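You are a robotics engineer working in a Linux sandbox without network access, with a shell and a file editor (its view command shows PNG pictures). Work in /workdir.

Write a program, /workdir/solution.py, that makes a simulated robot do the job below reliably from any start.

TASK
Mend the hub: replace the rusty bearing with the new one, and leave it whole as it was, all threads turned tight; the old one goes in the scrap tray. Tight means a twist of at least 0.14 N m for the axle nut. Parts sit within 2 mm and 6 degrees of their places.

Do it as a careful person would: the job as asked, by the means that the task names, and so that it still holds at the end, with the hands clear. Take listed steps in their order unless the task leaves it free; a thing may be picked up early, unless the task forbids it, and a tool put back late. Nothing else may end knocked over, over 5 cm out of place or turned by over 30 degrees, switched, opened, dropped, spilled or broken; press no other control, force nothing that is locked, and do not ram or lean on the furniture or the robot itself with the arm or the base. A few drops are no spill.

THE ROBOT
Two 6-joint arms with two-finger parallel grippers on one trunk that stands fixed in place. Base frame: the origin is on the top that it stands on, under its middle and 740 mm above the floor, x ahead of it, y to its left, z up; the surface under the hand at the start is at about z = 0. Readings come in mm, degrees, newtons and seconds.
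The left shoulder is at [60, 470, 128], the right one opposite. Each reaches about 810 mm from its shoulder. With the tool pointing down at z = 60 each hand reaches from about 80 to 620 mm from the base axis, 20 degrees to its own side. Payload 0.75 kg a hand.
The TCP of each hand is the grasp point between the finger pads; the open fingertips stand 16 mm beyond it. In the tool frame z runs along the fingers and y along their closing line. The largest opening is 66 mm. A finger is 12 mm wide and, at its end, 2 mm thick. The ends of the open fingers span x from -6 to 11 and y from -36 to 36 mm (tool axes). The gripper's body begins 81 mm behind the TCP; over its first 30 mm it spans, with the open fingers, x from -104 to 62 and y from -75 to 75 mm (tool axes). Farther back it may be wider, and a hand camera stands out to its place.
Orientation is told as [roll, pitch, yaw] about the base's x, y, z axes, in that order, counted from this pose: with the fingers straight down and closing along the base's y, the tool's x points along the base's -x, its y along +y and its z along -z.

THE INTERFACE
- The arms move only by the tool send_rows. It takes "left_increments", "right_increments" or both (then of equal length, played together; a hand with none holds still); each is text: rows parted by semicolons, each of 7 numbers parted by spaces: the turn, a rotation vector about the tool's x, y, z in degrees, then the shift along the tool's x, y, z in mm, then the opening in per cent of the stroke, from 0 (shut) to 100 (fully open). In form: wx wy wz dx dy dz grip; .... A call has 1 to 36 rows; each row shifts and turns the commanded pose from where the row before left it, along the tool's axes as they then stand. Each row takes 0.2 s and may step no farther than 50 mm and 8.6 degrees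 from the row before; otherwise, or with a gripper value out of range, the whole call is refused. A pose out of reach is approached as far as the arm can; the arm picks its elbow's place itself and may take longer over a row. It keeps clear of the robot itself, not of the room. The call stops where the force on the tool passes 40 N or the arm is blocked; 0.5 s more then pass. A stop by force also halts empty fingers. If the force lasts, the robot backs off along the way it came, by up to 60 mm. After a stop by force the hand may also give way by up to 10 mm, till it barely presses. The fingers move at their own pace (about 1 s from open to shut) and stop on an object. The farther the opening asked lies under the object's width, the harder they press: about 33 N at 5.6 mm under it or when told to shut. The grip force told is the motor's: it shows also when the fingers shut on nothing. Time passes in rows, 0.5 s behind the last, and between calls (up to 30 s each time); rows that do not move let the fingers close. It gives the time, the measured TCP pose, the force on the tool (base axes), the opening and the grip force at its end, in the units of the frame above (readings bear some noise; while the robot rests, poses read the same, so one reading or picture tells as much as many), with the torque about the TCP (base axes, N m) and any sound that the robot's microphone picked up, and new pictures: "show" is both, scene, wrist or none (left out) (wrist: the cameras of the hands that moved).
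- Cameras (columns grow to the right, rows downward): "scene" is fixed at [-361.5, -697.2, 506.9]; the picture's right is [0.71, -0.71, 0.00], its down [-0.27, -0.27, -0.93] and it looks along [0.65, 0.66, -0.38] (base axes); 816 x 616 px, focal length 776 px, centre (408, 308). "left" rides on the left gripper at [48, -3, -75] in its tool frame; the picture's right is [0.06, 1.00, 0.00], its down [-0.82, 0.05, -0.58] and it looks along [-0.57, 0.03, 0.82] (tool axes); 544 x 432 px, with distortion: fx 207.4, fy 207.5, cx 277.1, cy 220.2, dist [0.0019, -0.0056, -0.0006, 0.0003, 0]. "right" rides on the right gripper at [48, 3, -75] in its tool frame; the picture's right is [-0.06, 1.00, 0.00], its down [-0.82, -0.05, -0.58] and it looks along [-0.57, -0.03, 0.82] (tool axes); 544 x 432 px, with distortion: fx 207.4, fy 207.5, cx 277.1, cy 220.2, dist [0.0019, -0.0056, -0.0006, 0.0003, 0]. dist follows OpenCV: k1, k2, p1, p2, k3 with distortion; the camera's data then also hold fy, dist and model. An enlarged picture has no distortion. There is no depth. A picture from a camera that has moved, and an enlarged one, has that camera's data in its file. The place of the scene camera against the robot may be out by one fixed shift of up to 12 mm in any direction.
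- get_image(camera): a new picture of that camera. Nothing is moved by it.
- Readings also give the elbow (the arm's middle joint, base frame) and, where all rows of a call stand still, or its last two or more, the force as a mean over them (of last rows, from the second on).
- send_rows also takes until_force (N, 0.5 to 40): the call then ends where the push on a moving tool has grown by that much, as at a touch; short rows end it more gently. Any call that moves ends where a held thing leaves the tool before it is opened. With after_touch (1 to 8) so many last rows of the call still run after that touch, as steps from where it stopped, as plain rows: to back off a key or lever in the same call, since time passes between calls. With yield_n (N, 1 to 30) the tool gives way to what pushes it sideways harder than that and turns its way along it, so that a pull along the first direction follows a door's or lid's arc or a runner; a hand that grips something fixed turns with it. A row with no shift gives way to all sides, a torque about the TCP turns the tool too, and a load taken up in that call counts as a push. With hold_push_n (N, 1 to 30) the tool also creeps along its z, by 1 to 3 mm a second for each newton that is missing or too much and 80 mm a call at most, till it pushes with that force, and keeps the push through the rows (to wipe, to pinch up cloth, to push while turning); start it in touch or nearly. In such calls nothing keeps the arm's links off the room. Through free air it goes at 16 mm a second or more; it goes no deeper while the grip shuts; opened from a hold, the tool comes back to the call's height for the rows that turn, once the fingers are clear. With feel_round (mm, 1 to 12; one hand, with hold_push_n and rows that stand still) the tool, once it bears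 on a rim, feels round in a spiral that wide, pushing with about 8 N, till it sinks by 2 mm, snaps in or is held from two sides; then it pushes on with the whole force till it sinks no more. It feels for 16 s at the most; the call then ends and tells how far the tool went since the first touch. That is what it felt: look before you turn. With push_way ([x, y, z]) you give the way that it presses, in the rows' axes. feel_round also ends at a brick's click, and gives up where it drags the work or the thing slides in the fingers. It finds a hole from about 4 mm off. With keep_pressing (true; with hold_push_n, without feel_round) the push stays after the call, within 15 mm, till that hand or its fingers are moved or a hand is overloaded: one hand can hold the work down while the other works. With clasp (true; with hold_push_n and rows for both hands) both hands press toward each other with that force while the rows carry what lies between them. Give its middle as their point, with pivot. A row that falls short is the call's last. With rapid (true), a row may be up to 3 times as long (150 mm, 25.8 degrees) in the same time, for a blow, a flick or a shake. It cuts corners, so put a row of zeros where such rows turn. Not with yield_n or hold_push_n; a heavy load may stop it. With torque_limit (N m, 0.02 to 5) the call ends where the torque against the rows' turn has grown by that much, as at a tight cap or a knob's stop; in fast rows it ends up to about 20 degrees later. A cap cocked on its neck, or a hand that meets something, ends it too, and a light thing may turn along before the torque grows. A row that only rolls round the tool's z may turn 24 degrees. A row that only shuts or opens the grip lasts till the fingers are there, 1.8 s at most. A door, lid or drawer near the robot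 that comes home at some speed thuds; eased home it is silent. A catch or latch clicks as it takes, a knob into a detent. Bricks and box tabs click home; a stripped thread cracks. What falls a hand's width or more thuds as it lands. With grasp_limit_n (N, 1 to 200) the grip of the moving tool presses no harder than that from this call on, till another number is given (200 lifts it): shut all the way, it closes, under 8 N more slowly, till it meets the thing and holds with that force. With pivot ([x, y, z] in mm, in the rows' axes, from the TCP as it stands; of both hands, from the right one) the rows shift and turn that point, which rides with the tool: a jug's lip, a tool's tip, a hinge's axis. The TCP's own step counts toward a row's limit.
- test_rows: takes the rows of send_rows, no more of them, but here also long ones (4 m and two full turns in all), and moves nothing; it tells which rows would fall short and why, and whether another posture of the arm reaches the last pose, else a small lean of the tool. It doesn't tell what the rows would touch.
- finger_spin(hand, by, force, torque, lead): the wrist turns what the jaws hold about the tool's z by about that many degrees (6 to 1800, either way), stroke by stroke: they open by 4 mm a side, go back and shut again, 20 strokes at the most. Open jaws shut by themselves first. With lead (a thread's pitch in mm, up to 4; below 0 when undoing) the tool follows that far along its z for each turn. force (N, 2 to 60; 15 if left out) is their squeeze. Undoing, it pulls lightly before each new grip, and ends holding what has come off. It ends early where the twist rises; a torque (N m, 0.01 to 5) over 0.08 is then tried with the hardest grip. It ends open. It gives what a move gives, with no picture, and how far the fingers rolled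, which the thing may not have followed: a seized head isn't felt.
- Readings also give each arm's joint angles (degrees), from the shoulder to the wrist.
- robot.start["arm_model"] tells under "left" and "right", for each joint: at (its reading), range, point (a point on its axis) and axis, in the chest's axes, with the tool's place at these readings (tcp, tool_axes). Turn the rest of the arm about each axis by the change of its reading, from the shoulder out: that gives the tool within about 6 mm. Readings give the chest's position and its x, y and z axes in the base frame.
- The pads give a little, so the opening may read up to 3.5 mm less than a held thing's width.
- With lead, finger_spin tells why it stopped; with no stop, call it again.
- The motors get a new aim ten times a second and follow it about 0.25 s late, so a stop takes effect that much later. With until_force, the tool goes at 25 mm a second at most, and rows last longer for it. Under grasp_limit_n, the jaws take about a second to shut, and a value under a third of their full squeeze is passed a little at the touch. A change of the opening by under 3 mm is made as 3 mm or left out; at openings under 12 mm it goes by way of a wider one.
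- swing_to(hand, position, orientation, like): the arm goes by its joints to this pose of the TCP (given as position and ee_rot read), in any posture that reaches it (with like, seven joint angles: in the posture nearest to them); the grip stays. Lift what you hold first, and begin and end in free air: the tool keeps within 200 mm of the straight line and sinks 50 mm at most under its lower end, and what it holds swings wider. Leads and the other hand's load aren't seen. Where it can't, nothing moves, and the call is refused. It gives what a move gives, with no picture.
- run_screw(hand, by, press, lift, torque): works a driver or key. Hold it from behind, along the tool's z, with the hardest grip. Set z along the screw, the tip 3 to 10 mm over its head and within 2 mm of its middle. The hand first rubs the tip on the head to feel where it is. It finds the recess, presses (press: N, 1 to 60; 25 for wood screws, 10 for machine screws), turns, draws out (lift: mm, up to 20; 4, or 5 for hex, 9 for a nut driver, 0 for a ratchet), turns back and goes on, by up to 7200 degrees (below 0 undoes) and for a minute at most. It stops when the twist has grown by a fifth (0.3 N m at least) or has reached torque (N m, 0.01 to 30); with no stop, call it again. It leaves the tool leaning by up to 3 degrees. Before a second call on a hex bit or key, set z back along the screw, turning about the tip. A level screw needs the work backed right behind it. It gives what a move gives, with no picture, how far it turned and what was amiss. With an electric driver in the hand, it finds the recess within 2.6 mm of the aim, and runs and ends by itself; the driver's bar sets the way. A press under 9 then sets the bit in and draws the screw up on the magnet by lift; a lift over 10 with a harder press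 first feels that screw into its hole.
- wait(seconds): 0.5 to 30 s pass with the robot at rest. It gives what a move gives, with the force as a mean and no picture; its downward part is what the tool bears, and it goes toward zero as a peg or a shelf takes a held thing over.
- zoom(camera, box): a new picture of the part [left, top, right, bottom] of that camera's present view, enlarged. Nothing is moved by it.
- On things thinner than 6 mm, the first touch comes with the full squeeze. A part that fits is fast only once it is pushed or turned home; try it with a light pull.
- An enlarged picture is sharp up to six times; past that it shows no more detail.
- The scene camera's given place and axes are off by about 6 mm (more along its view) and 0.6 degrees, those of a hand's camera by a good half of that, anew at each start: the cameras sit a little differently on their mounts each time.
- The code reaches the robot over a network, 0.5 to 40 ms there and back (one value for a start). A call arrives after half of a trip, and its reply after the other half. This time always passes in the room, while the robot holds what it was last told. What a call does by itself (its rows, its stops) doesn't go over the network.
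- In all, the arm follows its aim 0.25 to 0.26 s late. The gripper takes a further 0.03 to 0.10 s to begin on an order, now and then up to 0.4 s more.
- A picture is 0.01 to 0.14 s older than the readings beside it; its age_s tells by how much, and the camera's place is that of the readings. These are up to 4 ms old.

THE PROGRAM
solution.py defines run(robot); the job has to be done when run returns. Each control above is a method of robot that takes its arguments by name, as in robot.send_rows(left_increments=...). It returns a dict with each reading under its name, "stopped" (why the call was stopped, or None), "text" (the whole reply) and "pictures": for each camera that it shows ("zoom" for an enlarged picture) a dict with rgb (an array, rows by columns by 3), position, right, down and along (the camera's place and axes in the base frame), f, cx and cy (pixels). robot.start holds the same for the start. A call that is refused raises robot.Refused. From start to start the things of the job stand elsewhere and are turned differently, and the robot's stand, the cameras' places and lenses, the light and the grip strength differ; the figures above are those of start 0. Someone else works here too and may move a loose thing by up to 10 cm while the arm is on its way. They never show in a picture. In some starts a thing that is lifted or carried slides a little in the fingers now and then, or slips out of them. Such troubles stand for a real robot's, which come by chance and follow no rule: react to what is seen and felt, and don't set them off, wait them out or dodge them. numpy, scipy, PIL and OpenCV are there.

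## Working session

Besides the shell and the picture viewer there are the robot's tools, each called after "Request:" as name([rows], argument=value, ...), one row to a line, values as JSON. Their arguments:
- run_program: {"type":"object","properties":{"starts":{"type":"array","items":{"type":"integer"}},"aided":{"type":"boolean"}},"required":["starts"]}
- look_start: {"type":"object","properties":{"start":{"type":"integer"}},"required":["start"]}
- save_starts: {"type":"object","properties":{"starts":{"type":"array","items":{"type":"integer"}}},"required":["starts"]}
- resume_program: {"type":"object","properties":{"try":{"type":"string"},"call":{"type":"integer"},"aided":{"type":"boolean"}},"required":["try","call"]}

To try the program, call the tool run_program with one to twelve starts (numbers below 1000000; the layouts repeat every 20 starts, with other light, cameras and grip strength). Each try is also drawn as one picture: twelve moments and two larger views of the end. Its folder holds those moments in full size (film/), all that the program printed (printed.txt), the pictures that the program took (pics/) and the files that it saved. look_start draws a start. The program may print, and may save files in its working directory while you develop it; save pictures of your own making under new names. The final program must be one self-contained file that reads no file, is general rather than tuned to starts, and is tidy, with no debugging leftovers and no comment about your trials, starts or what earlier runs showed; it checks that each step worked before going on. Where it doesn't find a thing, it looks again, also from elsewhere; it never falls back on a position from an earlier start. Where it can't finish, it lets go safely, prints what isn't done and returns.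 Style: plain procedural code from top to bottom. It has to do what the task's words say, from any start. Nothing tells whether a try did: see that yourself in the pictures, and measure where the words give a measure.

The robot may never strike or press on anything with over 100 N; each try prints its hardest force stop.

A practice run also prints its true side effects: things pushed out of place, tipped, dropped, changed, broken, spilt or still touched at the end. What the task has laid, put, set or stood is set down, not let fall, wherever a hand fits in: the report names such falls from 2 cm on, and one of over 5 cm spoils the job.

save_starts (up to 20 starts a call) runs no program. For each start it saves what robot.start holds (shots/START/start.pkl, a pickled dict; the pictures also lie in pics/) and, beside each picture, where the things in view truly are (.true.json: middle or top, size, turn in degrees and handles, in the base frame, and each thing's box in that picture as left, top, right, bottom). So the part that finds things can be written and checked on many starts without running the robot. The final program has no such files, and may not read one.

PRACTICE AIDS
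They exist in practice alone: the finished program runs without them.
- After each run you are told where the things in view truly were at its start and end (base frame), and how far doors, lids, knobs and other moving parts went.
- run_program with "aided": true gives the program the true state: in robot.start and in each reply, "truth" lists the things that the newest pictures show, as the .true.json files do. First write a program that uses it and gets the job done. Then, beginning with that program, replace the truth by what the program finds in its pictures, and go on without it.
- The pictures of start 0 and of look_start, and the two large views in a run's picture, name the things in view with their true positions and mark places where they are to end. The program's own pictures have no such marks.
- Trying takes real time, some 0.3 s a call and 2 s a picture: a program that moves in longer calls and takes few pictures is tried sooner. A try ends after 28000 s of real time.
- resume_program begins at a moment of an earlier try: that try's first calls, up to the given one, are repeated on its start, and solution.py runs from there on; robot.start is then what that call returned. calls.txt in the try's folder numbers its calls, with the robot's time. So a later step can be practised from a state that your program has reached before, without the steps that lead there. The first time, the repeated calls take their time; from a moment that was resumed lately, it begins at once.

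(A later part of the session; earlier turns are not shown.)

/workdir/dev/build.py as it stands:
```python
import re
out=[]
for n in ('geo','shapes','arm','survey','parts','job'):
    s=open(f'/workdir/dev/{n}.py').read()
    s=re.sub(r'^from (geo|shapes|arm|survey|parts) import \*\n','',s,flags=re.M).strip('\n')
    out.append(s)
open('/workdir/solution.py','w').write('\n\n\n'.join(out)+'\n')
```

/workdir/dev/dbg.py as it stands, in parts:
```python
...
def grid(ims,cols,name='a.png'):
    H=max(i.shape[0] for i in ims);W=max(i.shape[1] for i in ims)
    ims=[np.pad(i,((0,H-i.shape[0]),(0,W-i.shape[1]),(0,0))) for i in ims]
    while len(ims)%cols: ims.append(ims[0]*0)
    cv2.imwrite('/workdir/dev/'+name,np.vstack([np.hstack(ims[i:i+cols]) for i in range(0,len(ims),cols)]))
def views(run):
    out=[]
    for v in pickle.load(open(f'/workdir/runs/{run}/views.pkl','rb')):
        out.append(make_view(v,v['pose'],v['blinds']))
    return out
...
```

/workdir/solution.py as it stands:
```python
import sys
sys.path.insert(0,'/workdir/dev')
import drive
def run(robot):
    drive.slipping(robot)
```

```bash
cd /workdir/dev; cat drive.py harness.py lg.py dbg.py edit.py
```

```text
import parts as P, job as J, harness as H
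from job import *
W={'dust cap':'cap','axle nut':'nut','washer':'washer','outer bearing':'small','hub':'hub','new bearing':'new','rusty bearing':'rusty'}
def setup(robot):
  robot=H.begin(robot)
  for n in ('sight_unit','measure_mount','locate','checked_spot','lower_on','strangers','identify','perched','seek_on_spindle','find','choose_grip','get_clear','measure','measure_held','screw_down','lay_aside','swinging_spot','redness','grab','lift','park','scrap','press_home','seated','recognise','in_reach','lay_down','take_hold'): H.trace(n)
  for n in ('move','creep','set_grip','roll','haul'): H.trace(n,True)
  def deco(f):
    def g(step,n):
        k=STEPS.index((step,n)); H.WATCH[0]=W[n]
        f(step,n); H.keep(f's{k}')
    return g
  H.patch('see_through',deco)
  def pr(*a):
    H.say('PRINT',*a,H.tr(H.WATCH[0])); print(f'[{H.N[0]}]',*a,H.tr(H.WATCH[0]))
  J.print=P.print=pr
  return robot
def steps(first=0,last=12):
    for k in range(first,last): J.see_through(*STEPS[k+1])
    print('done')
def whole(robot):
    robot=setup(robot); H.WATCH[0]='new'
    H.guard(lambda: J.run(robot))
def resume(robot,path,first,last=12):
    robot=setup(robot)
    def body():
        H.restore(robot,path); steps(first,last)
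    H.guard(body)
def topple(name,invert):
    def swing():
        spot, yaw = J.swinging_spot(name)
        J.haul(name, holding_at(name, spot, yaw)); J.measure_held(name)
        goal = placing(name, spot, leaning(upright((0,0,0), yaw), 50))
        J.move(raised(goal, 25), within=6); J.lay_down(name, goal); J.set_grip(66)
        J.find(name,J.get_clear(name)); print('   toppled',H.tr(W[name]))
    J.park(name,J.swinging_spot(name)[0])
    old=J.choose_grip
    def cg(n):
        things=np.vstack([obstacles(name), work.tall])
        y=max([y for y in grip_yaws(n) if in_reach(grip_pose(n,y,-32))],key=lambda y:min(10,clearance(grip_pose(n,y,-32),66,things))); return y,-32,66
    J.choose_grip=cg; t=PARTS[name]['tips']; PARTS[name]['tips']=min(t,7)
    try: J.grab(name)
    finally: J.choose_grip=old; PARTS[name]['tips']=t
    J.lift(name); swing()
    if invert and 45<tilt_of(work.poses[name])<135:
        old=J.grip_yaws
        J.grip_yaws=lambda n:[heading(work.poses[n][:3,3])+wrap(azimuth(work.poses[n][:,2])+180-heading(work.poses[n][:3,3]))]
        try: J.grab(name)
        finally: J.grip_yaws=old
        J.lift(name); swing()
    raise RuntimeError('INJECTED '+('invert' if invert else 'lying'))
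def drop(name,rng):
    spot, yaw = J.swinging_spot(name)
    J.haul(name, holding_at(name, spot, yaw))
    J.move(leaning(upright(spot+rng.uniform(90,140)*UP,yaw),rng.uniform(20,50)),within=8); J.set_grip(66)
    raise RuntimeError('INJECTED drop')
def injected(robot,modes,names):
    """first time each named part is lifted, it is toppled or dropped"""
    rng=np.random.default_rng(int(abs(robot.start['right_position'][0]*1000+robot.start['right_contact_force'][2]*10)))
    robot=setup(robot); H.WATCH[0]='new'; done=set(); old=J.pick_up
    def pick_up(name):
        old(name)
        if name in names and name not in done:
            done.add(name); m=modes[rng.integers(len(modes))]
            if m=='drop' or name in('washer','outer bearing'): drop(name,rng)
            else: topple(name,m=='invert')
    J.pick_up=pick_up
    H.guard(lambda: J.run(robot))
def probing(robot):
    """after each step, extra views of the spindle"""
    robot=setup(robot); H.WATCH[0]='new'; old=J.see_through
    def st(step,n):
        old(step,n); k=STEPS.index((step,n))
        if k in (0,12): return
        foot=np.r_[work.axis,0]
        for tag,place,h,size in (('near',foot,CLEAR,150),('far',foot+(-20,-60,0),190,220)):
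            J.hover(place,h); J.look(foot+70*UP,size); H.VIEWS[-1]['tag']=(k,tag)
    J.see_through=st
    H.guard(lambda: J.run(robot))
def slipping(robot,chance=1.0,skip=(),tries=7,span=(.1,.8)):
    """let go of the part at a random point of its way; a part that is not recovered is left"""
    import arm
    rng=np.random.default_rng(int(abs(robot.start['right_position'][0]*1000+robot.start['right_contact_force'][2]*10)))
    robot=setup(robot); H.WATCH[0]='new'; old=J.haul; fol=J.follow; done=set(); rows=arm.rows_through; quiet=[]
    def haul(name,goal):
        key=(name,apart(goal[:3,3],work.axis)<15)
        if key in done or name in skip or rng.random()>chance:
            done.add(key); return old(name,goal)
        done.add(key)
        def cut(poses,*a,**k):
            d=np.array([apart(p[:3,3],work.axis) for p in poses]); aim=rng.uniform(15,120)
            n=int(np.argmin(np.abs(d-aim)))+1
            def opened(ps,grip):
                r=rows(ps,grip).split('; '); return '; '.join(r[:-2]+[' '.join(x.split()[:6]+['100']) for x in r[-2:]])
            arm.rows_through=opened; rig.load=0
            try: fol(poses[:n+1])
            finally: arm.rows_through=rows
            J.set_grip(66); rig.robot.get_image(camera='right'); J.set_grip(0)
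            raise RuntimeError(f'INJECTED at r={aim:.0f}')
        J.follow=cut
        try: old(name,goal)
        finally: J.follow=fol
    J.haul=haul
    J.range=lambda *a: range(tries) if a==(14,) and sys._getframe(1).f_code.co_name=='see_through' else range(*a)
    st=J.see_through; lost=[]
    def see(step,name):
        if lost and step is J.put_on: raise RuntimeError('lost '+str(lost))
        if step is J.put_on and chance==1: raise RuntimeError('all off')
        try: st(step,name)
        except RuntimeError:
            lost.append(name); work.poses.pop(name,None); print('LOST',name)
            t=[v for k,v in H.TRUTH.items() if W[name] in k][0]['centre']
            if apart(np.array(t),work.axis)<85 and t[2]>45: raise RuntimeError('blocked')
    J.see_through=see
    def pr(*a):
        H.say('PRINT',*a,H.tr(H.WATCH[0])); t=' '.join(a)
        if not t.startswith('Stopped'): print(f'[{H.N[0]}]',t.partition(': ')[2][:28],H.tr(H.WATCH[0]))
    J.print=P.print=pr
    H.guard(lambda: J.run(robot))
import sys
"""development wrapper: logs views, moves and state"""
import pickle,sys,time,traceback,copy
import numpy as np
np.set_printoptions(precision=2, suppress=True, linewidth=170)
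import arm
from arm import *
WATCH=['zzz']; RAW=[]; STEPS=open('steps.txt','w'); LOG=open('log.txt','w'); VIEWS=[]; N=[0]; TRUTH={}
def say(*a):
    print(f'[{N[0]} t={rig.reply["time_s"] if hasattr(rig,"reply") else 0}]',*a,file=LOG,flush=True)
class Wrap:
    def __init__(s,r): s._r=r; s.start=r.start; s.Refused=r.Refused
    def __getattr__(s,k):
        f=getattr(s._r,k)
        def g(**kw):
            r=f(**kw); N[0]+=1
            if N[0]>2600: raise KeyError('too many calls')
            if r.get('stopped'): say('STOPPED',r['stopped'])
            ex=[l for l in r['text'].split('\n') if not l.startswith(('left','right','chest','time_s','truth','enlarged','zoom'))]
            if ex and k=='send_rows' and not r.get('stopped'): say('TEXT',ex)
            for t in r.get('truth') or []:
                if 'centre' in t: TRUTH[t['name']]=t
            return r
        return g
def mods(): return [m for n,m in sys.modules.items() if n in('arm','survey','job','parts','steps')]
def patch(name,fn):
    old=[getattr(m,name) for m in mods() if hasattr(m,name)][0]; new=fn(old)
    for m in mods():
        if hasattr(m,name): setattr(m,name,new)
    return new
def pose_txt(p): return str(np.r_[p[:3,3],np.degrees(p[:2,2]*np.sign(p[2,2])),np.degrees(np.arctan2(p[1,0],p[0,0]))])
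def fmt(a):
    if isinstance(a,np.ndarray) and a.shape==(4,4): return pose_txt(a)
    if isinstance(a,dict): return a.get('name','{}')
    if isinstance(a,list) and len(a)>6: return f'[{len(a)}]'
    if isinstance(a,tuple) and len(a)==2 and isinstance(a[0],dict): return '.'
    if isinstance(a,(tuple,list)): return '('+', '.join(fmt(x) for x in a)+')'
    if isinstance(a,float): return f'{a:.2f}'
    return str(a)[:90].replace('\n','')
def trace(name,state=False):
    def deco(f):
        def g(*a,**k):
            try: r=f(*a,**k)
            except RuntimeError as e:
                say(name,fmt(a),'RAISED',e,tr(WATCH[0])); raise
            say(name,fmt(a),k or '','->',fmt(r),*( ['| tool',pose_txt(rig.tool),'gap',rig.gap,'F',rig.reply['right_contact_force']] if state else [])); return r
        return g
    return patch(name,deco)
def begin(robot):
    def deco(f):
        def g(*a,**k):
            v=f(*a,**k); VIEWS.append(dict({x:y for x,y in v.items() if x!='tone'},call=N[0],tool=rig.tool,joints=rig.joints,gap=rig.gap,mount=rig.mount,truth=dict(TRUTH))); say('view',len(VIEWS)-1); return v
        return g
    patch('look',deco)
    def deco2(f):
        def g(c,**k):
            r=f(c,**k); q=joints_for(rig.command,rig.joints)
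            print(f'[{N[0]} t=0]',len(c),pose_txt(rig.tool),'gap',rig.gap,'F',rig.reply['right_contact_force'],'Tz',rig.reply['right_ft_torque'][2],tr(WATCH[0]),'#',q-rig.joints,getattr(rig,'aim',q)-rig.joints,getattr(rig,'way',0),file=STEPS,flush=True)
            RAW.append((N[0],rig.reply['time_s'],q,rig.joints,getattr(rig,'aim',q),getattr(rig,'way',q*0),rig.lead.copy(),len(c))); return r
        return g
    patch('play',deco2)
    return Wrap(robot)
def keep(name):
    import survey
    pickle.dump(({k:v for k,v in vars(rig).items() if k!='robot'},vars(survey.work),N[0]),open(name+'.pkl','wb')); say('KEPT',name)
def restore(robot,path):
    import survey
    a,b,N[0]=pickle.load(open(path,'rb')); vars(rig).update(a); vars(survey.work).update(b); rig.robot=robot
def end(): pickle.dump(VIEWS,open('views.pkl','wb')); pickle.dump(RAW,open('raw.pkl','wb'))
def tr(name):
    t=[v for k,v in TRUTH.items() if any(n in k for n in name.split('|')) and 'holder' not in k]
    return ' '.join(f"/{x['name'][:5]} {' '.join(str(int(c)) for c in x['centre'])} t{x['tilt']} y{int(x['yaw'])}" for x in t)
def steps(name):
    def deco(f):
        def g(*a,**k):
            r=f(*a,**k); say('  .',pose_txt(rig.tool),'gap',rig.gap,'F',rig.reply['right_contact_force'],'Tz',rig.reply['right_ft_torque'][2],tr(name)); return r
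        return g
    patch('play',deco)
def scene(at,size=120):
    s=rig.robot.get_image(camera='scene')['pictures']['scene'] if not hasattr(rig,'scene') else rig.scene
    rig.scene=s; c=project(dict(s,pose=camera_pose(s)),np.array(at,float)); h=size/2*s['f']/np.linalg.norm(s['position']-at)
    rig.robot.zoom(camera='scene',box=[int(max(0,c[0]-1.3*h)),int(max(0,c[1]-h)),int(min(816,c[0]+1.3*h)),int(min(616,c[1]+h))])
def guard(f):
    try: f()
    except Exception: say(traceback.format_exc()); print(traceback.format_exc().strip().split('\n')[-1])
    finally: end()
import sys,re,os
run=sys.argv[1]; a=int(sys.argv[2]) if len(sys.argv)>2 else 0; b=int(sys.argv[3]) if len(sys.argv)>3 else 10**9; pat=sys.argv[4] if len(sys.argv)>4 else ''
n=0
for l in open(f'/workdir/runs/{run}/'+os.environ.get('F','log')+'.txt'):
    m=re.match(r'\[(\d+) t=',l)
    if m: n=int(m.group(1))
    if not os.environ.get('Q'): l=l.split('#')[0]
    if a<=n<=b and re.search(pat,l):
        l=re.sub(r' t=[\d.]+','',l); l=re.sub(r'(-?\d+\.\d*)',lambda m:(f'{float(m.group(1)):.1f}' if abs(float(m.group(1)))>=1 else f'{float(m.group(1)):.2f}').replace('-0.00','0').replace('0.00','0'),l)
        l=re.sub(r'\s+',' ',l).replace("{'within': ","{w").replace('[ ','[').replace(' ]',']').replace("'",''); print(l[:230])
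from geo import *
import json,pickle
np.set_printoptions(precision=2, suppress=True, linewidth=170)
def load(path):
    d=json.load(open(path+'.json')); d={k:(np.array(v) if isinstance(v,list) else v) for k,v in d.items()}
    d['rgb']=cv2.imread(path+'.png')[:,:,::-1].copy(); return d
def draw(view,items,scale=2,size=None,text=''):
    im=cv2.resize(view['rgb'][:,:,::-1],None,fx=scale,fy=scale,interpolation=cv2.INTER_CUBIC); allp=[]
    for k,(shape,pose) in enumerate(items):
        e=visible_edges(view,shape,pose,[o for j,o in enumerate(items) if j!=k])
        uv=(project(view,carry(pose,e[:,:3]))+.5)*scale-.5; allp.append(uv)
        for u,v in uv: cv2.circle(im,(int(round(u*4)),int(round(v*4))),4,[(0,255,0),(0,0,255),(255,0,255),(255,255,0)][k%4],-1,cv2.LINE_AA,2)
    if size:
        a=allp[0] if len(allp[0]) else np.array([[272.,216]])*scale; c=(a.max(0)+a.min(0))/2; im=cv2.getRectSubPix(im,(size,size),tuple(np.round(c)))
    cv2.putText(im,text,(4,16),0,.5,(0,0,0),3); cv2.putText(im,text,(4,16),0,.5,(0,255,255),1)
    return im
def grid(ims,cols,name='a.png'):
    H=max(i.shape[0] for i in ims);W=max(i.shape[1] for i in ims)
    ims=[np.pad(i,((0,H-i.shape[0]),(0,W-i.shape[1]),(0,0))) for i in ims]
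    while len(ims)%cols: ims.append(ims[0]*0)
    cv2.imwrite('/workdir/dev/'+name,np.vstack([np.hstack(ims[i:i+cols]) for i in range(0,len(ims),cols)]))
def views(run):
    out=[]
    for v in pickle.load(open(f'/workdir/runs/{run}/views.pkl','rb')):
        out.append(make_view(v,v['pose'],v['blinds']))
    return out
def state(run,name):
    import arm,survey
    a,b,n=pickle.load(open(f'/workdir/runs/{run}/{name}.pkl','rb')); vars(arm.rig).update(a); vars(survey.work).update(b); return arm.rig,survey.work
def repose(v):
    import arm
    v['pose']=arm.chain(v['joints']+arm.rig.zero)[0]@arm.rig.mount; v['blinds']=carry(arm.chain(v['joints']+arm.rig.zero)[0],arm.finger_faces(v['gap'])); return v
def refine(build,P,cases,rounds=(1.5,1,.7,.5),prior=1.0,slack=[3,3,3,2,2,2]):
    """cases: [view,pose,others]; P: dict of free dims"""
    keys=list(P); x=np.array([P[k] for k in keys],float); x0=x.copy()
    for reach in rounds:
        S0=build(dict(zip(keys,x))); E0=S0['edges']; dE=[]
        for d in np.eye(len(x))*1e-4:
            dE.append((build(dict(zip(keys,x+d)))['edges'][:,:3]-E0[:,:3])/1e-4)
        dE=np.array(dE); idx={tuple(e[:3]):i for i,e in enumerate(E0)}
        A=np.eye(len(x))/prior**2; b=(x0-x)/prior**2; qs=[]
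        for c in cases:
            v=c[0]; c[1],q,_=fit(v,S0,c[1],slack,c[2],reach=reach); qs.append(q); p=c[1]
            e=visible_edges(v,S0,p,c[2])
            if len(e)<20: continue
            ii=[idx[tuple(a[:3])] for a in e]; px,n=edge_normals(v,p,e)
            sc=v['f']/np.linalg.norm(p[:3,3]-v['pose'][:3,3]); w=max(1.5,reach*sc)
            off,st=nearest_edges(v,px,n,w); wt=np.clip((st-2)/10,0,1)/(1+(2*off/w)**2)/4
            Jp=np.array([((project(v,carry(nudged(p,d),e[:,:3]))-px)*n).sum(1)/.01 for d in np.eye(6)*.01]).T
            Jx=np.array([((project(v,carry(p,e[:,:3]+.01*d[ii]))-px)*n).sum(1)/.01 for d in dE]).T
            H=np.linalg.inv(Jp.T*wt@Jp+np.diag(1/np.square(slack))); B=Jx.T*wt@Jp
            A+=Jx.T*wt@Jx-B@H@B.T; b+=Jx.T@(wt*off)-B@H@(Jp.T@(wt*off))
        x=x+np.linalg.solve(A,b); sd=np.sqrt(np.diag(np.linalg.inv(A)))
        print(f'q={np.mean(qs):.2f}',' '.join(f'{k}={a:.2f}' for k,a in zip(keys,x)))
    print('   sd',' '.join(f'{k}={a:.2f}' for k,a in zip(keys,sd)))
    return dict(zip(keys,x))
def sub(path, old, new):
    s=open(path).read()
    assert s.count(old)==1, (path, s.count(old), old[:70])
    open(path,'w').write(s.replace(old,new))
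def func(path, name, new):
    """replace a whole top-level function"""
    import re
    s=open(path).read()
    m=re.search(r'^def '+name+r'\(.*?(?=\n\n\n|\Z)', s, re.S|re.M)
    assert m, (path,name)
    open(path,'w').write(s[:m.start()]+new.strip('\n')+('\n' if m.end()==len(s) else '')+s[m.end():])
```

```bash
cd /workdir; python dev/build.py; wc -l solution.py; python -c "import solution; print('ok')"
```

```text
1524 solution.py
ok
```

Request:
run_program(starts=[400,401,402,403])

```text
start 400: the program ran to its end; ended at 1082 s after 877 calls; force stops 0; side effects: none; picture: runs/033_start400/film.png
truly, at the start (base frame, mm): new bearing middle [134.0, -224.0, 8.0], turned 44.0 degrees; trailer hub middle [175.0, -100.0, 67.0], turned -90.0 degrees; dust cap middle [175.0, -100.0, 100.0], turned -90.0 degrees; scrap tray top [205.0, 130.0, 4.0], turned -90.0 degrees; leaflet middle [533.0, -214.0, 133.0], turned -90.0 degrees; fuse holder middle [270.0, 645.0, 10.0], turned -90.0 degrees; pushrod middle [280.0, -640.0, 42.0], turned -90.0 degrees
truly, at the end (base frame, mm): trailer hub middle [175.0, -99.0, 67.0], turned -91.0 degrees; dust cap middle [175.0, -99.0, 100.0], turned -156.0 degrees; rusty bearing middle [198.0, 94.0, 12.0], turned -75.0 degrees; scrap tray top [205.0, 130.0, 4.0], turned -90.0 degrees; scrap tray middle [205.0, 130.0, 14.0], turned -90.0 degrees; fuse holder middle [270.0, 645.0, 10.0], turned -90.0 degrees; leaflet middle [533.0, -214.0, 133.0], turned -90.0 degrees
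rusty bearing: it slipped out of the fingers
rusty bearing: it cannot be found
rusty bearing: it cannot be found
rusty bearing: it cannot be found
The hub is mended.

start 401: the program ran to its end; ended at 1074 s after 933 calls; force stops 0; side effects: none; picture: runs/033_start401/film.png
truly, at the start (base frame, mm): new bearing middle [13.0, -137.0, 8.0], turned -58.0 degrees; trailer hub middle [125.0, -100.0, 67.0], turned -90.0 degrees; dust cap middle [125.0, -100.0, 100.0], turned -90.0 degrees; fuse holder middle [220.0, 645.0, 10.0], turned -90.0 degrees; leaflet middle [490.0, -62.0, 133.0], turned -87.0 degrees; pushrod middle [230.0, -640.0, 42.0], turned -90.0 degrees; pushrod middle [230.0, -680.0, 42.0], turned -90.0 degrees; pushrod middle [230.0, -720.0, 42.0], turned -90.0 degrees
truly, at the end (base frame, mm): trailer hub middle [125.0, -100.0, 67.0], turned -90.0 degrees; dust cap middle [125.0, -100.0, 100.0], turned 167.0 degrees; rusty bearing middle [160.0, 112.0, 12.0], turned -83.0 degrees; scrap tray top [155.0, 130.0, 4.0], turned -90.0 degrees; scrap tray middle [155.0, 130.0, 14.0], turned -90.0 degrees; fuse holder middle [220.0, 645.0, 10.0], turned -90.0 degrees; leaflet middle [490.0, -62.0, 133.0], turned -87.0 degrees
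new bearing: it had to be gripped anew
washer: it slipped out of the fingers
washer: it had to be gripped anew
The hub is mended.

start 402: the program ran to its end; ended at 1040 s after 879 calls; force stops 0; side effects: none; picture: runs/033_start402/film.png
truly, at the start (base frame, mm): new bearing middle [140.0, -231.0, 8.0], turned -54.0 degrees; trailer hub middle [175.0, -100.0, 67.0], turned -90.0 degrees; dust cap middle [175.0, -100.0, 100.0], turned -90.0 degrees; scrap tray top [205.0, 130.0, 4.0], turned -90.0 degrees; fuse holder middle [270.0, 645.0, 10.0], turned -90.0 degrees; leaflet middle [473.0, -102.0, 133.0], turned -96.0 degrees; pushrod middle [280.0, -640.0, 42.0], turned -90.0 degrees
truly, at the end (base frame, mm): trailer hub middle [175.0, -100.0, 67.0], turned -89.0 degrees; dust cap middle [175.0, -100.0, 100.0], turned -169.0 degrees; rusty bearing middle [205.0, 110.0, 12.0], turned -111.0 degrees; scrap tray top [205.0, 130.0, 4.0], turned -90.0 degrees; scrap tray middle [205.0, 130.0, 14.0], turned -90.0 degrees; leaflet middle [473.0, -102.0, 133.0], turned -96.0 degrees; fuse holder middle [270.0, 645.0, 10.0], turned -90.0 degrees
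rusty bearing: it slipped out of the fingers
The hub is mended.

start 403: the program ran to its end; ended at 952 s after 810 calls; force stops 0; side effects: none; picture: runs/033_start403/film.png
truly, at the start (base frame, mm): new bearing middle [62.0, -310.0, 8.0], turned 178.0 degrees; trailer hub middle [175.0, -200.0, 67.0], turned -90.0 degrees; dust cap middle [175.0, -200.0, 100.0], turned -90.0 degrees; scrap tray top [205.0, 30.0, 4.0], turned -90.0 degrees; fuse holder middle [270.0, 545.0, 10.0], turned -90.0 degrees; leaflet middle [510.0, -119.0, 133.0], turned -89.0 degrees; leaflet middle [624.0, 780.0, 133.0], turned -90.0 degrees; pushrod middle [280.0, -740.0, 42.0], turned -90.0 degrees
truly, at the end (base frame, mm): trailer hub middle [176.0, -199.0, 67.0], turned -91.0 degrees; dust cap middle [176.0, -199.0, 100.0], turned 169.0 degrees; rusty bearing middle [202.0, 9.0, 12.0], turned -91.0 degrees; scrap tray top [205.0, 30.0, 4.0], turned -90.0 degrees; fuse holder middle [270.0, 545.0, 10.0], turned -90.0 degrees; scrap tray middle [205.0, 30.0, 14.0], turned -90.0 degrees; leaflet middle [510.0, -119.0, 133.0], turned -89.0 degrees; leaflet middle [624.0, 780.0, 133.0], turned -90.0 degrees
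dust cap: it is not where it was
The hub is mended.
```

View /workdir/runs/033_start400/film.png

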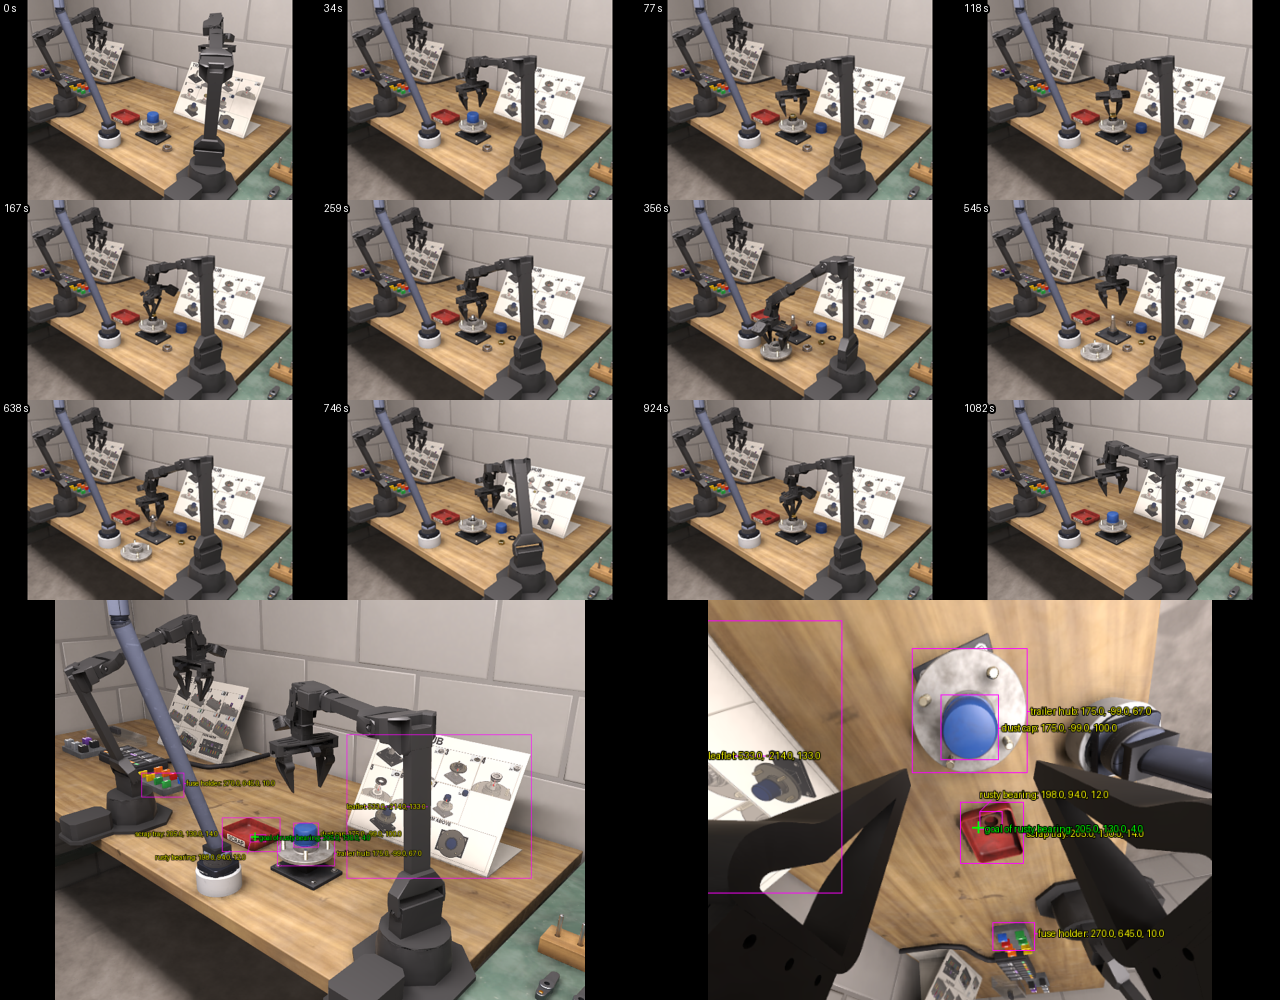

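```bash
cd /workdir; cp -r dev bak_033; ls runs/033_start400; ls runs/033_start400/pics | head; ls runs/033_start400/pics | wc -l; du -sh runs; df -h /workdir | tail -1
```

```text
calls.txt
film
film.png
pics
printed.txt
solution.py
000_left.json
000_left.png
000_right.json
000_right.png
000_scene.json
000_scene.png
002_zoom.json
002_zoom.png
003_right.json
003_right.png
250
11G	runs
/dev/vda        252G   13G   70G  15% /
```

```bash
cd /workdir/runs/033_start400; grep -n "stopped\|left the tool" calls.txt | head; sed -n 395,470p calls.txt | cut -c1-150; ls pics | sed -n 100,190p | grep png | tr '\n' ' '
```

```text
395 426.8 s send_rows
396 428.3 s send_rows
397 429.9 s send_rows
398 431.4 s send_rows
399 432.9 s send_rows
400 434.5 s send_rows
401 438.2 s send_rows
402 438.9 s send_rows
403 440.6 s send_rows
404 442.1 s send_rows
405 443.4 s send_rows
406 443.5 s zoom
407 450.4 s send_rows
408 450.4 s zoom
409 453.4 s send_rows
410 453.4 s get_image
411 456.6 s send_rows
412 456.6 s get_image
413 458.5 s send_rows
414 458.5 s get_image
415 461.2 s send_rows
416 461.3 s get_image
417 463.2 s send_rows
418 463.2 s get_image
419 464.9 s send_rows
420 464.9 s get_image
421 467.1 s send_rows
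422 467.1 s get_image
423 469.2 s send_rows
424 469.2 s zoom
425 478.4 s send_rows
426 478.5 s get_image
427 481.6 s send_rows
428 482.3 s send_rows
429 482.3 s get_image
430 486.4 s send_rows
431 486.4 s get_image
432 487.3 s send_rows
433 488.0 s send_rows
434 488.7 s send_rows
435 489.4 s send_rows
436 490.8 s send_rows
437 490.8 s zoom
438 497.4 s send_rows
439 497.4 s zoom
440 500.5 s send_rows
441 500.5 s zoom
442 502.7 s send_rows
443 502.7 s get_image
444 506.0 s send_rows
445 506.1 s get_image
446 508.0 s send_rows
447 508.0 s get_image
448 510.7 s send_rows
449 510.7 s get_image
450 512.6 s send_rows
451 512.7 s get_image
452 514.4 s send_rows
453 514.4 s get_image
454 516.5 s send_rows
455 517.2 s send_rows
456 517.3 s get_image
457 520.6 s send_rows
458 520.6 s get_image
459 523.7 s send_rows
460 524.5 s send_rows
461 524.5 s get_image
462 528.6 s send_rows
463 529.5 s send_rows
464 530.2 s send_rows
465 530.2 s get_image
466 531.1 s send_rows
467 531.8 s send_rows
468 532.6 s send_rows
469 533.3 s send_rows
470 534.6 s send_rows
388_right.png 392_zoom.png 409_zoom.png 450_zoom.png 452_zoom.png 454_right.png 456_right.png 458_right.png 460_right.png 462_right.png 465_right.png 467_right.png 469_zoom.png 471_right.png 474_right.png 476_right.png 483_zoom.png 485_zoom.png 487_zoom.png 489_right.png 491_right.png 493_right.png 495_right.png 497_right.png 499_right.png 503_right.png 505_right.png 508_right.png 512_right.png 518_zoom.png 520_zoom.png 524_zoom.png 526_right.png 528_right.png 530_right.png 532_right.png 534_right.png 536_right.png 538_right.png 540_zoom.png 542_right.png 545_right.png 547_right.png 553_zoom.png 555_zoom.png 561_zoom.png 
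```

```bash
cd /workdir/dev; cat > v24.py <<'E'
import sys,cv2,numpy as np
from dbg import grid
run=sys.argv[1]; ims=[]
import glob
for n in sys.argv[2:]:
    f=glob.glob(f'/workdir/runs/{run}/pics/{int(n):03d}_*.png')[0]
    im=cv2.imread(f); im=cv2.resize(im,(480,381)); cv2.putText(im,n,(4,16),0,.6,(0,255,255),2); ims.append(im)
grid(ims,3)
E
python v24.py 033_start400 409 450 452 483 485 487 518 520 553
```

```text
(no output)
```

View /workdir/dev/a.png

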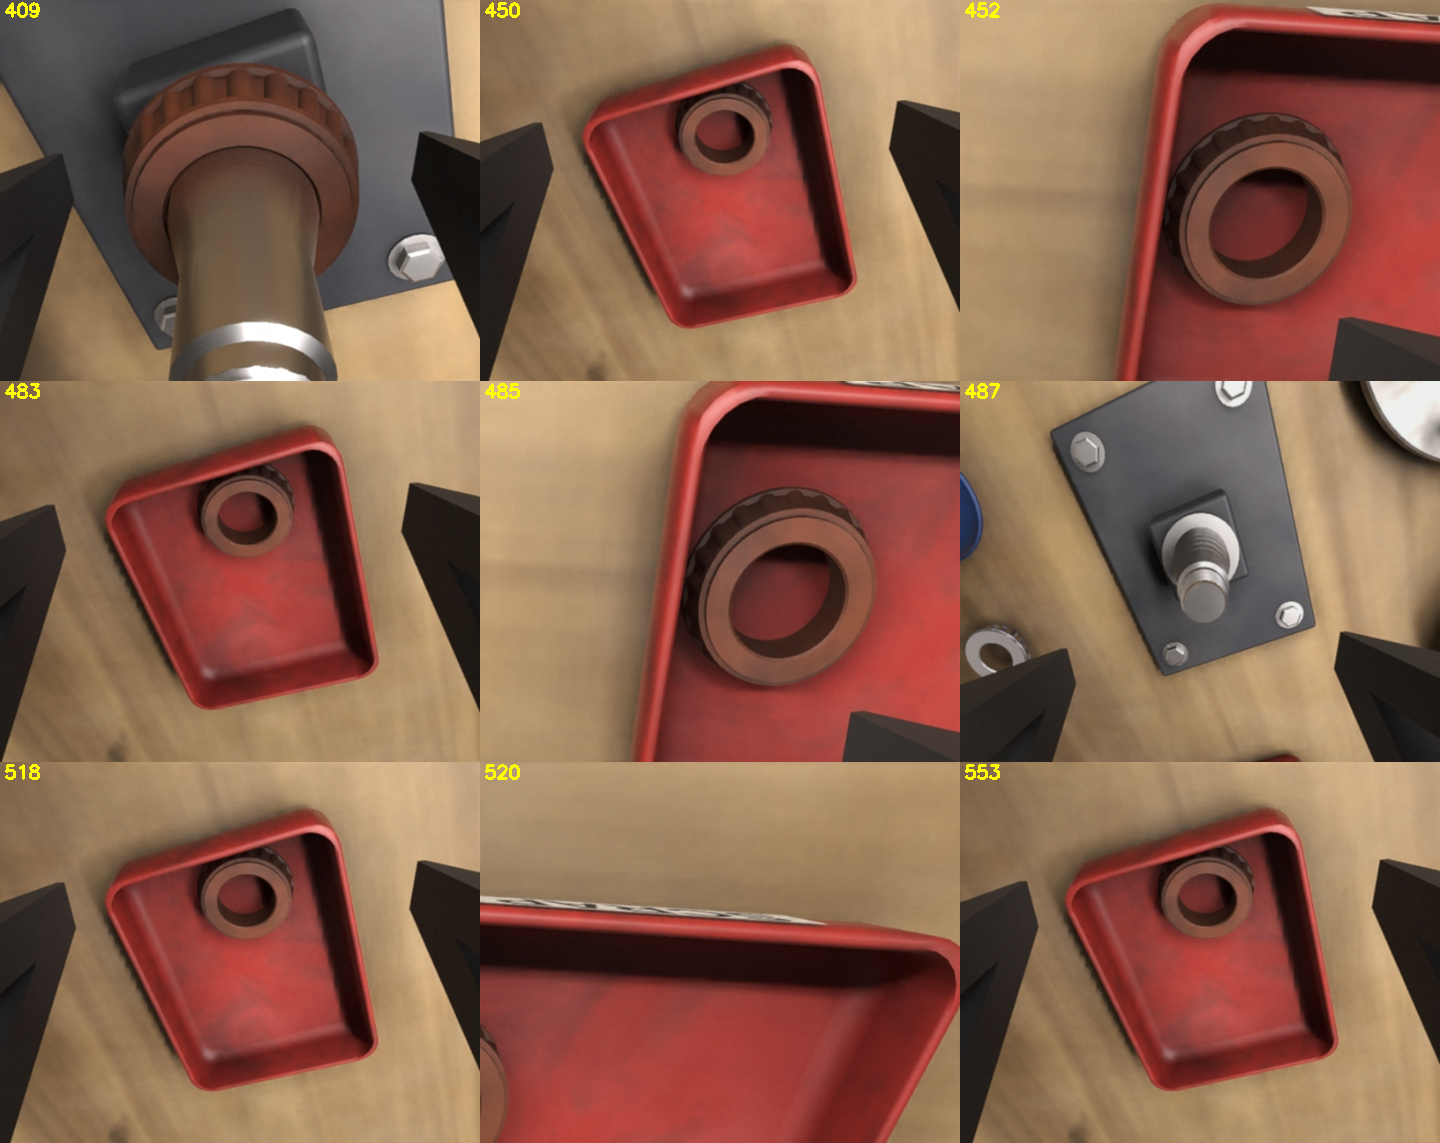

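```bash
cd /workdir/dev; python lg.py 032_start365 300 345 | cut -c1-200 | head -60; cat > v25.py <<'E'
import sys
from dbg import *
run=sys.argv[1]; V=views(run); ims=[]
for k in sys.argv[2:]:
    v=V[int(k)]; im=cv2.resize(v['rgb'][:,:,::-1],(480,381)); cv2.putText(im,f"{k} c{v['call']}",(4,16),0,.6,(0,255,255),2); ims.append(im)
grid(ims,3)
E
python v25.py 032_start365 56 57 58 59 60 61
```

```text
[301] creep ([225.6 -374.7 3.3 0 0 120.2]) {stride: 2, give: 2.5} -> False | tool [225.3 -374.2 20.9 -0.04 -0.20 120.2] gap 25.8 F [-3.4, -3.0, 29.3] 
[302] lay_down (axle nut, [225.6 -374.7 17.3 0 0 120.2]) -> None 
[303] set_grip (66) -> None | tool [225.4 -374.1 21.3 -0.13 -0.25 120.1] gap 65.8 F [3.3, 1.1, -3.2] 
[303] lay_aside (axle nut) RAISED it lay awkwardly and has to be gripped anew /axle 229 -374 7 t180 y90 
[303] park (axle nut, [192.0 -287.0 0]) RAISED it lay awkwardly and has to be gripped anew /axle 229 -374 7 t180 y90 
[303] PRINT axle nut: it lay awkwardly and has to be gripped anew /axle 229 -374 7 t180 y90 
[305] set_grip (66) -> None | tool [225.5 -374.0 21.4 -0.13 -0.25 120.1] gap 65.8 F [3.4, 2.2, -4.1] 
[306] move ([225.5 -374.0 155.0 -0.13 -0.25 120.1]) {w8} -> 0 | tool [225.7 -372.6 153.8 -0.57 -0.70 120.5] gap 65.8 F [-0.50, 1.5, -4.8] 
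[307] set_grip (66) -> None | tool [225.6 -372.7 154.4 -0.57 -0.70 120.5] gap 65.8 F [-0.10, 1.0, -5.6] 
[307] get_clear (axle nut) -> [224.8 -373.5 16.9] 
[308] move ([224.8 -373.5 190.0 0 0 -149.6], 6) -> 0 | tool [224.8 -373.5 190.3 0.39 0.05 -150.4] gap 65.8 F [0.10, -0.40, -4.3] 
[309] view 53 
[309] strangers . -> ([224.7 -369.6 0]) 
[309] perched . -> () 
[310] move ([224.7 -369.6 155.0 0 0 -148.6], 6) -> 0 | tool [224.0 -370.1 154.5 0.26 0.22 -148.2] gap 65.8 F [1.2, -0.60, 3.3] 
[311] view 54 
[311] locate (axle nut, {}, ([224.7 -369.6 0 0 0 0], [224.7 -369.6 0 0 0 20.0], [224.7 -369.6 0 0 0 40.0]), 25, (4, 4, 1, 0.40, 0.40, 6), ()) -> ([223.9 -370.7 -0.68 -0.03 -0.10 60.4], 0.74, 3.0) 
[311] locate (axle nut, {}, [36], 25, (4, 4, 1, 0.40, 0.40, 6), ()) -> ([228.9 -367.6 13.8 -26.9 -50.6 -28.1], 0.39, -0.56) 
[311] locate (axle nut, {}, ([224.7 -369.6 13.0 0 0 0], [224.7 -369.6 13.0 0 0 20.0], [224.7 -369.6 13.0 0 0 40.0]), 25, (4, 4, 1, 0.40, 0.40, 6), ()) -> ([224.1 -370.6 11.9 0.01 -0.12 0.39], 0.89, 5.
[311] recognise (axle nut, {}, [224.7 -369.6 0], (0, 90, 180), 25) -> ([224.1 -370.6 11.9 0.01 -0.12 0.39], 0.89, 6.5) 
[311] locate (new bearing, {}, ([224.7 -369.6 0 0 0 0]), 25, (4, 4, 1, 0.40, 0.40, 6), ()) -> ([228.4 -370.5 -0.12 0.01 0.02 0.11], 0.15, -4.0) 
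[311] recognise (new bearing, {}, [224.7 -369.6 0], (0), 25) -> ([228.4 -370.5 -0.12 0.01 0.02 0.11], 0.15, -4.0) 
[311] locate (dust cap, {}, ([224.7 -369.6 0 0 0 0]), 25, (4, 4, 1, 0.40, 0.40, 6), ()) -> ([238.7 -381.6 -0.05 0.01 0.02 0.35], 0.08, -5.7) 
[311] recognise (dust cap, {}, [224.7 -369.6 0], (0), 25) -> ([238.7 -381.6 -0.05 0.01 0.02 0.35], 0.08, -5.7) 
[311] redness . -> 0.18 
[312] roll (70) -> None | tool [224.2 -369.2 153.0 0.07 0.24 143.1] gap 65.8 F [0.80, -0.60, 3.0] 
[313] view 55 
[313] locate (axle nut, {}, ([224.1 -370.6 11.9 0.01 -0.12 0.39]), 6, (3, 3, 1.0, 2.0, 2.0, 3), ()) -> ([224.4 -371.9 11.9 -0.27 -0.61 0.31], 0.93, 5.4) 
[313] measure (axle nut, 6, 1.0) -> True 
[313] identify (axle nut, [224.7 -369.6 0], 25) -> True 
[313] find (axle nut, [224.8 -373.5 16.9]) -> None 
[314] move ([192.0 -287.0 190.0 0 0 -125.8], 6) -> 0 | tool [191.7 -285.4 189.2 -0.15 0.41 -125.9] gap 65.8 F [-2.8, -4.7, -4.2] 
[315] view 56 
[315] checked_spot (axle nut) -> [192.0 -287.0 0] 
[316] in_reach ([228.2 -378.2 14.6 15.3 -26.2 120.3]) -> True 
[316] choose_grip (axle nut) -> (66, -59.7, -32, 0) 
[317] move ([238.7 -396.2 155.0 15.3 -26.2 120.3]) {w6} -> 0 | tool [239.7 -397.4 155.0 14.6 -27.2 121.1] gap 65.8 F [1.3, 0.40, 3.5] 
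[318] move ([238.7 -396.2 47.8 15.3 -26.2 120.3], 2.0) -> 0 | tool [239.1 -395.4 49.1 15.2 -26.2 120.7] gap 65.8 F [0.50, -1.0, 4.2] 
[319] view 57 
[319] locate (axle nut, {}, ([224.4 -371.9 11.9 -0.27 -0.61 0.31]), 8, (3, 3, 0.40, 0.80, 0.80, 3), ()) -> ([225.2 -371.6 12.4 -0.59 -0.39 1.2], 0.83, 4.2) 
[319] measure (axle nut, 8) -> True 
[320] move ([236.6 -390.2 38.1 15.8 -26.0 121.2]) {w1.5} -> 0 | tool [235.7 -390.3 38.5 15.8 -25.8 121.1] gap 65.8 F [1.4, -1.7, 4.2] 
[324] creep ([231.3 -381.5 21.9 15.8 -26.0 121.2]) {stride: 6, give: 5, free: 3} -> True | tool [231.4 -382.2 22.6 15.8 -26.0 121.3] gap 65.8 F [1.1, -2.3, 4.1] 
[325] view 58 
[325] locate (axle nut, {}, ([225.2 -371.6 12.4 -0.59 -0.39 1.2]), 3, (3, 3, 0.40, 0.80, 0.80, 3), ()) -> ([225.3 -372.2 12.6 -0.45 -0.56 -0.08], 0.65, 2.1) 
[325] measure (axle nut, 3) -> True 
[328] move ([229.0 -378.6 15.2 15.2 -26.3 119.9]) {w0.50} -> 2 | tool [229.7 -378.6 17.6 14.9 -26.5 120.3] gap 64.4 F [-5.6, -8.3, 20.5] 
[329] set_grip (0) -> None | tool [231.9 -376.7 17.5 14.6 -26.8 119.8] gap 25.8 F [-4.2, -5.2, 14.4] 
[329] take_hold (axle nut, 0) -> None 
[329] grab (axle nut) -> (-32, 0) 
[330] move ([231.9 -376.7 42.5 14.6 -26.8 119.8]) {w8} -> 0 | tool [233.9 -376.6 41.1 14.4 -26.4 119.8] gap 25.8 F [-1.0, -1.2, -6.3] 
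[330] lift (axle nut) -> None 
[331] in_reach ([225.0 -374.0 30.0 0 0 120.2]) -> True 
[332] in_reach ([228.7 -380.4 27.9 15.3 -26.2 120.2]) -> True 
[333] in_reach ([219.6 -364.7 25.0 -22.1 37.9 120.2]) -> True 
[333] swinging_spot (axle nut) -> ([225.0 -374.0 0], -59.8) 
[334] haul (axle nut, [228.1 -372.2 26.9 0 0 120.2]) -> None | tool [225.4 -371.8 44.9 -0.18 0.01 120.8] gap 25.8 F [5.9, 1.2, -2.4] 
[335] view 59 
[335] locate (axle nut, {}, ([3.4 -3.6 8.0 -30.2 0.11 115.6]), 3, (2, 1, 1.5, 2, 3, 3), (), (0, 2)) -> ([4.1 -4.0 11.8 -30.1 0.44 115.8], 0.32, -1.3) 
[335] locate (axle nut, {}, ([3.4 -3.6 8.0 -30.2 0.11 115.6], [3.4 -3.6 8.0 -38.2 0.11 112.8], [3.4 -3.6 8.0 -21.3 0.11 117.7], [3.4 -3.6 8.0 -45.1 0.11 109.2], [3.4 -3.6 8.0 -11.8 0.11 119.0]), 12, (
```

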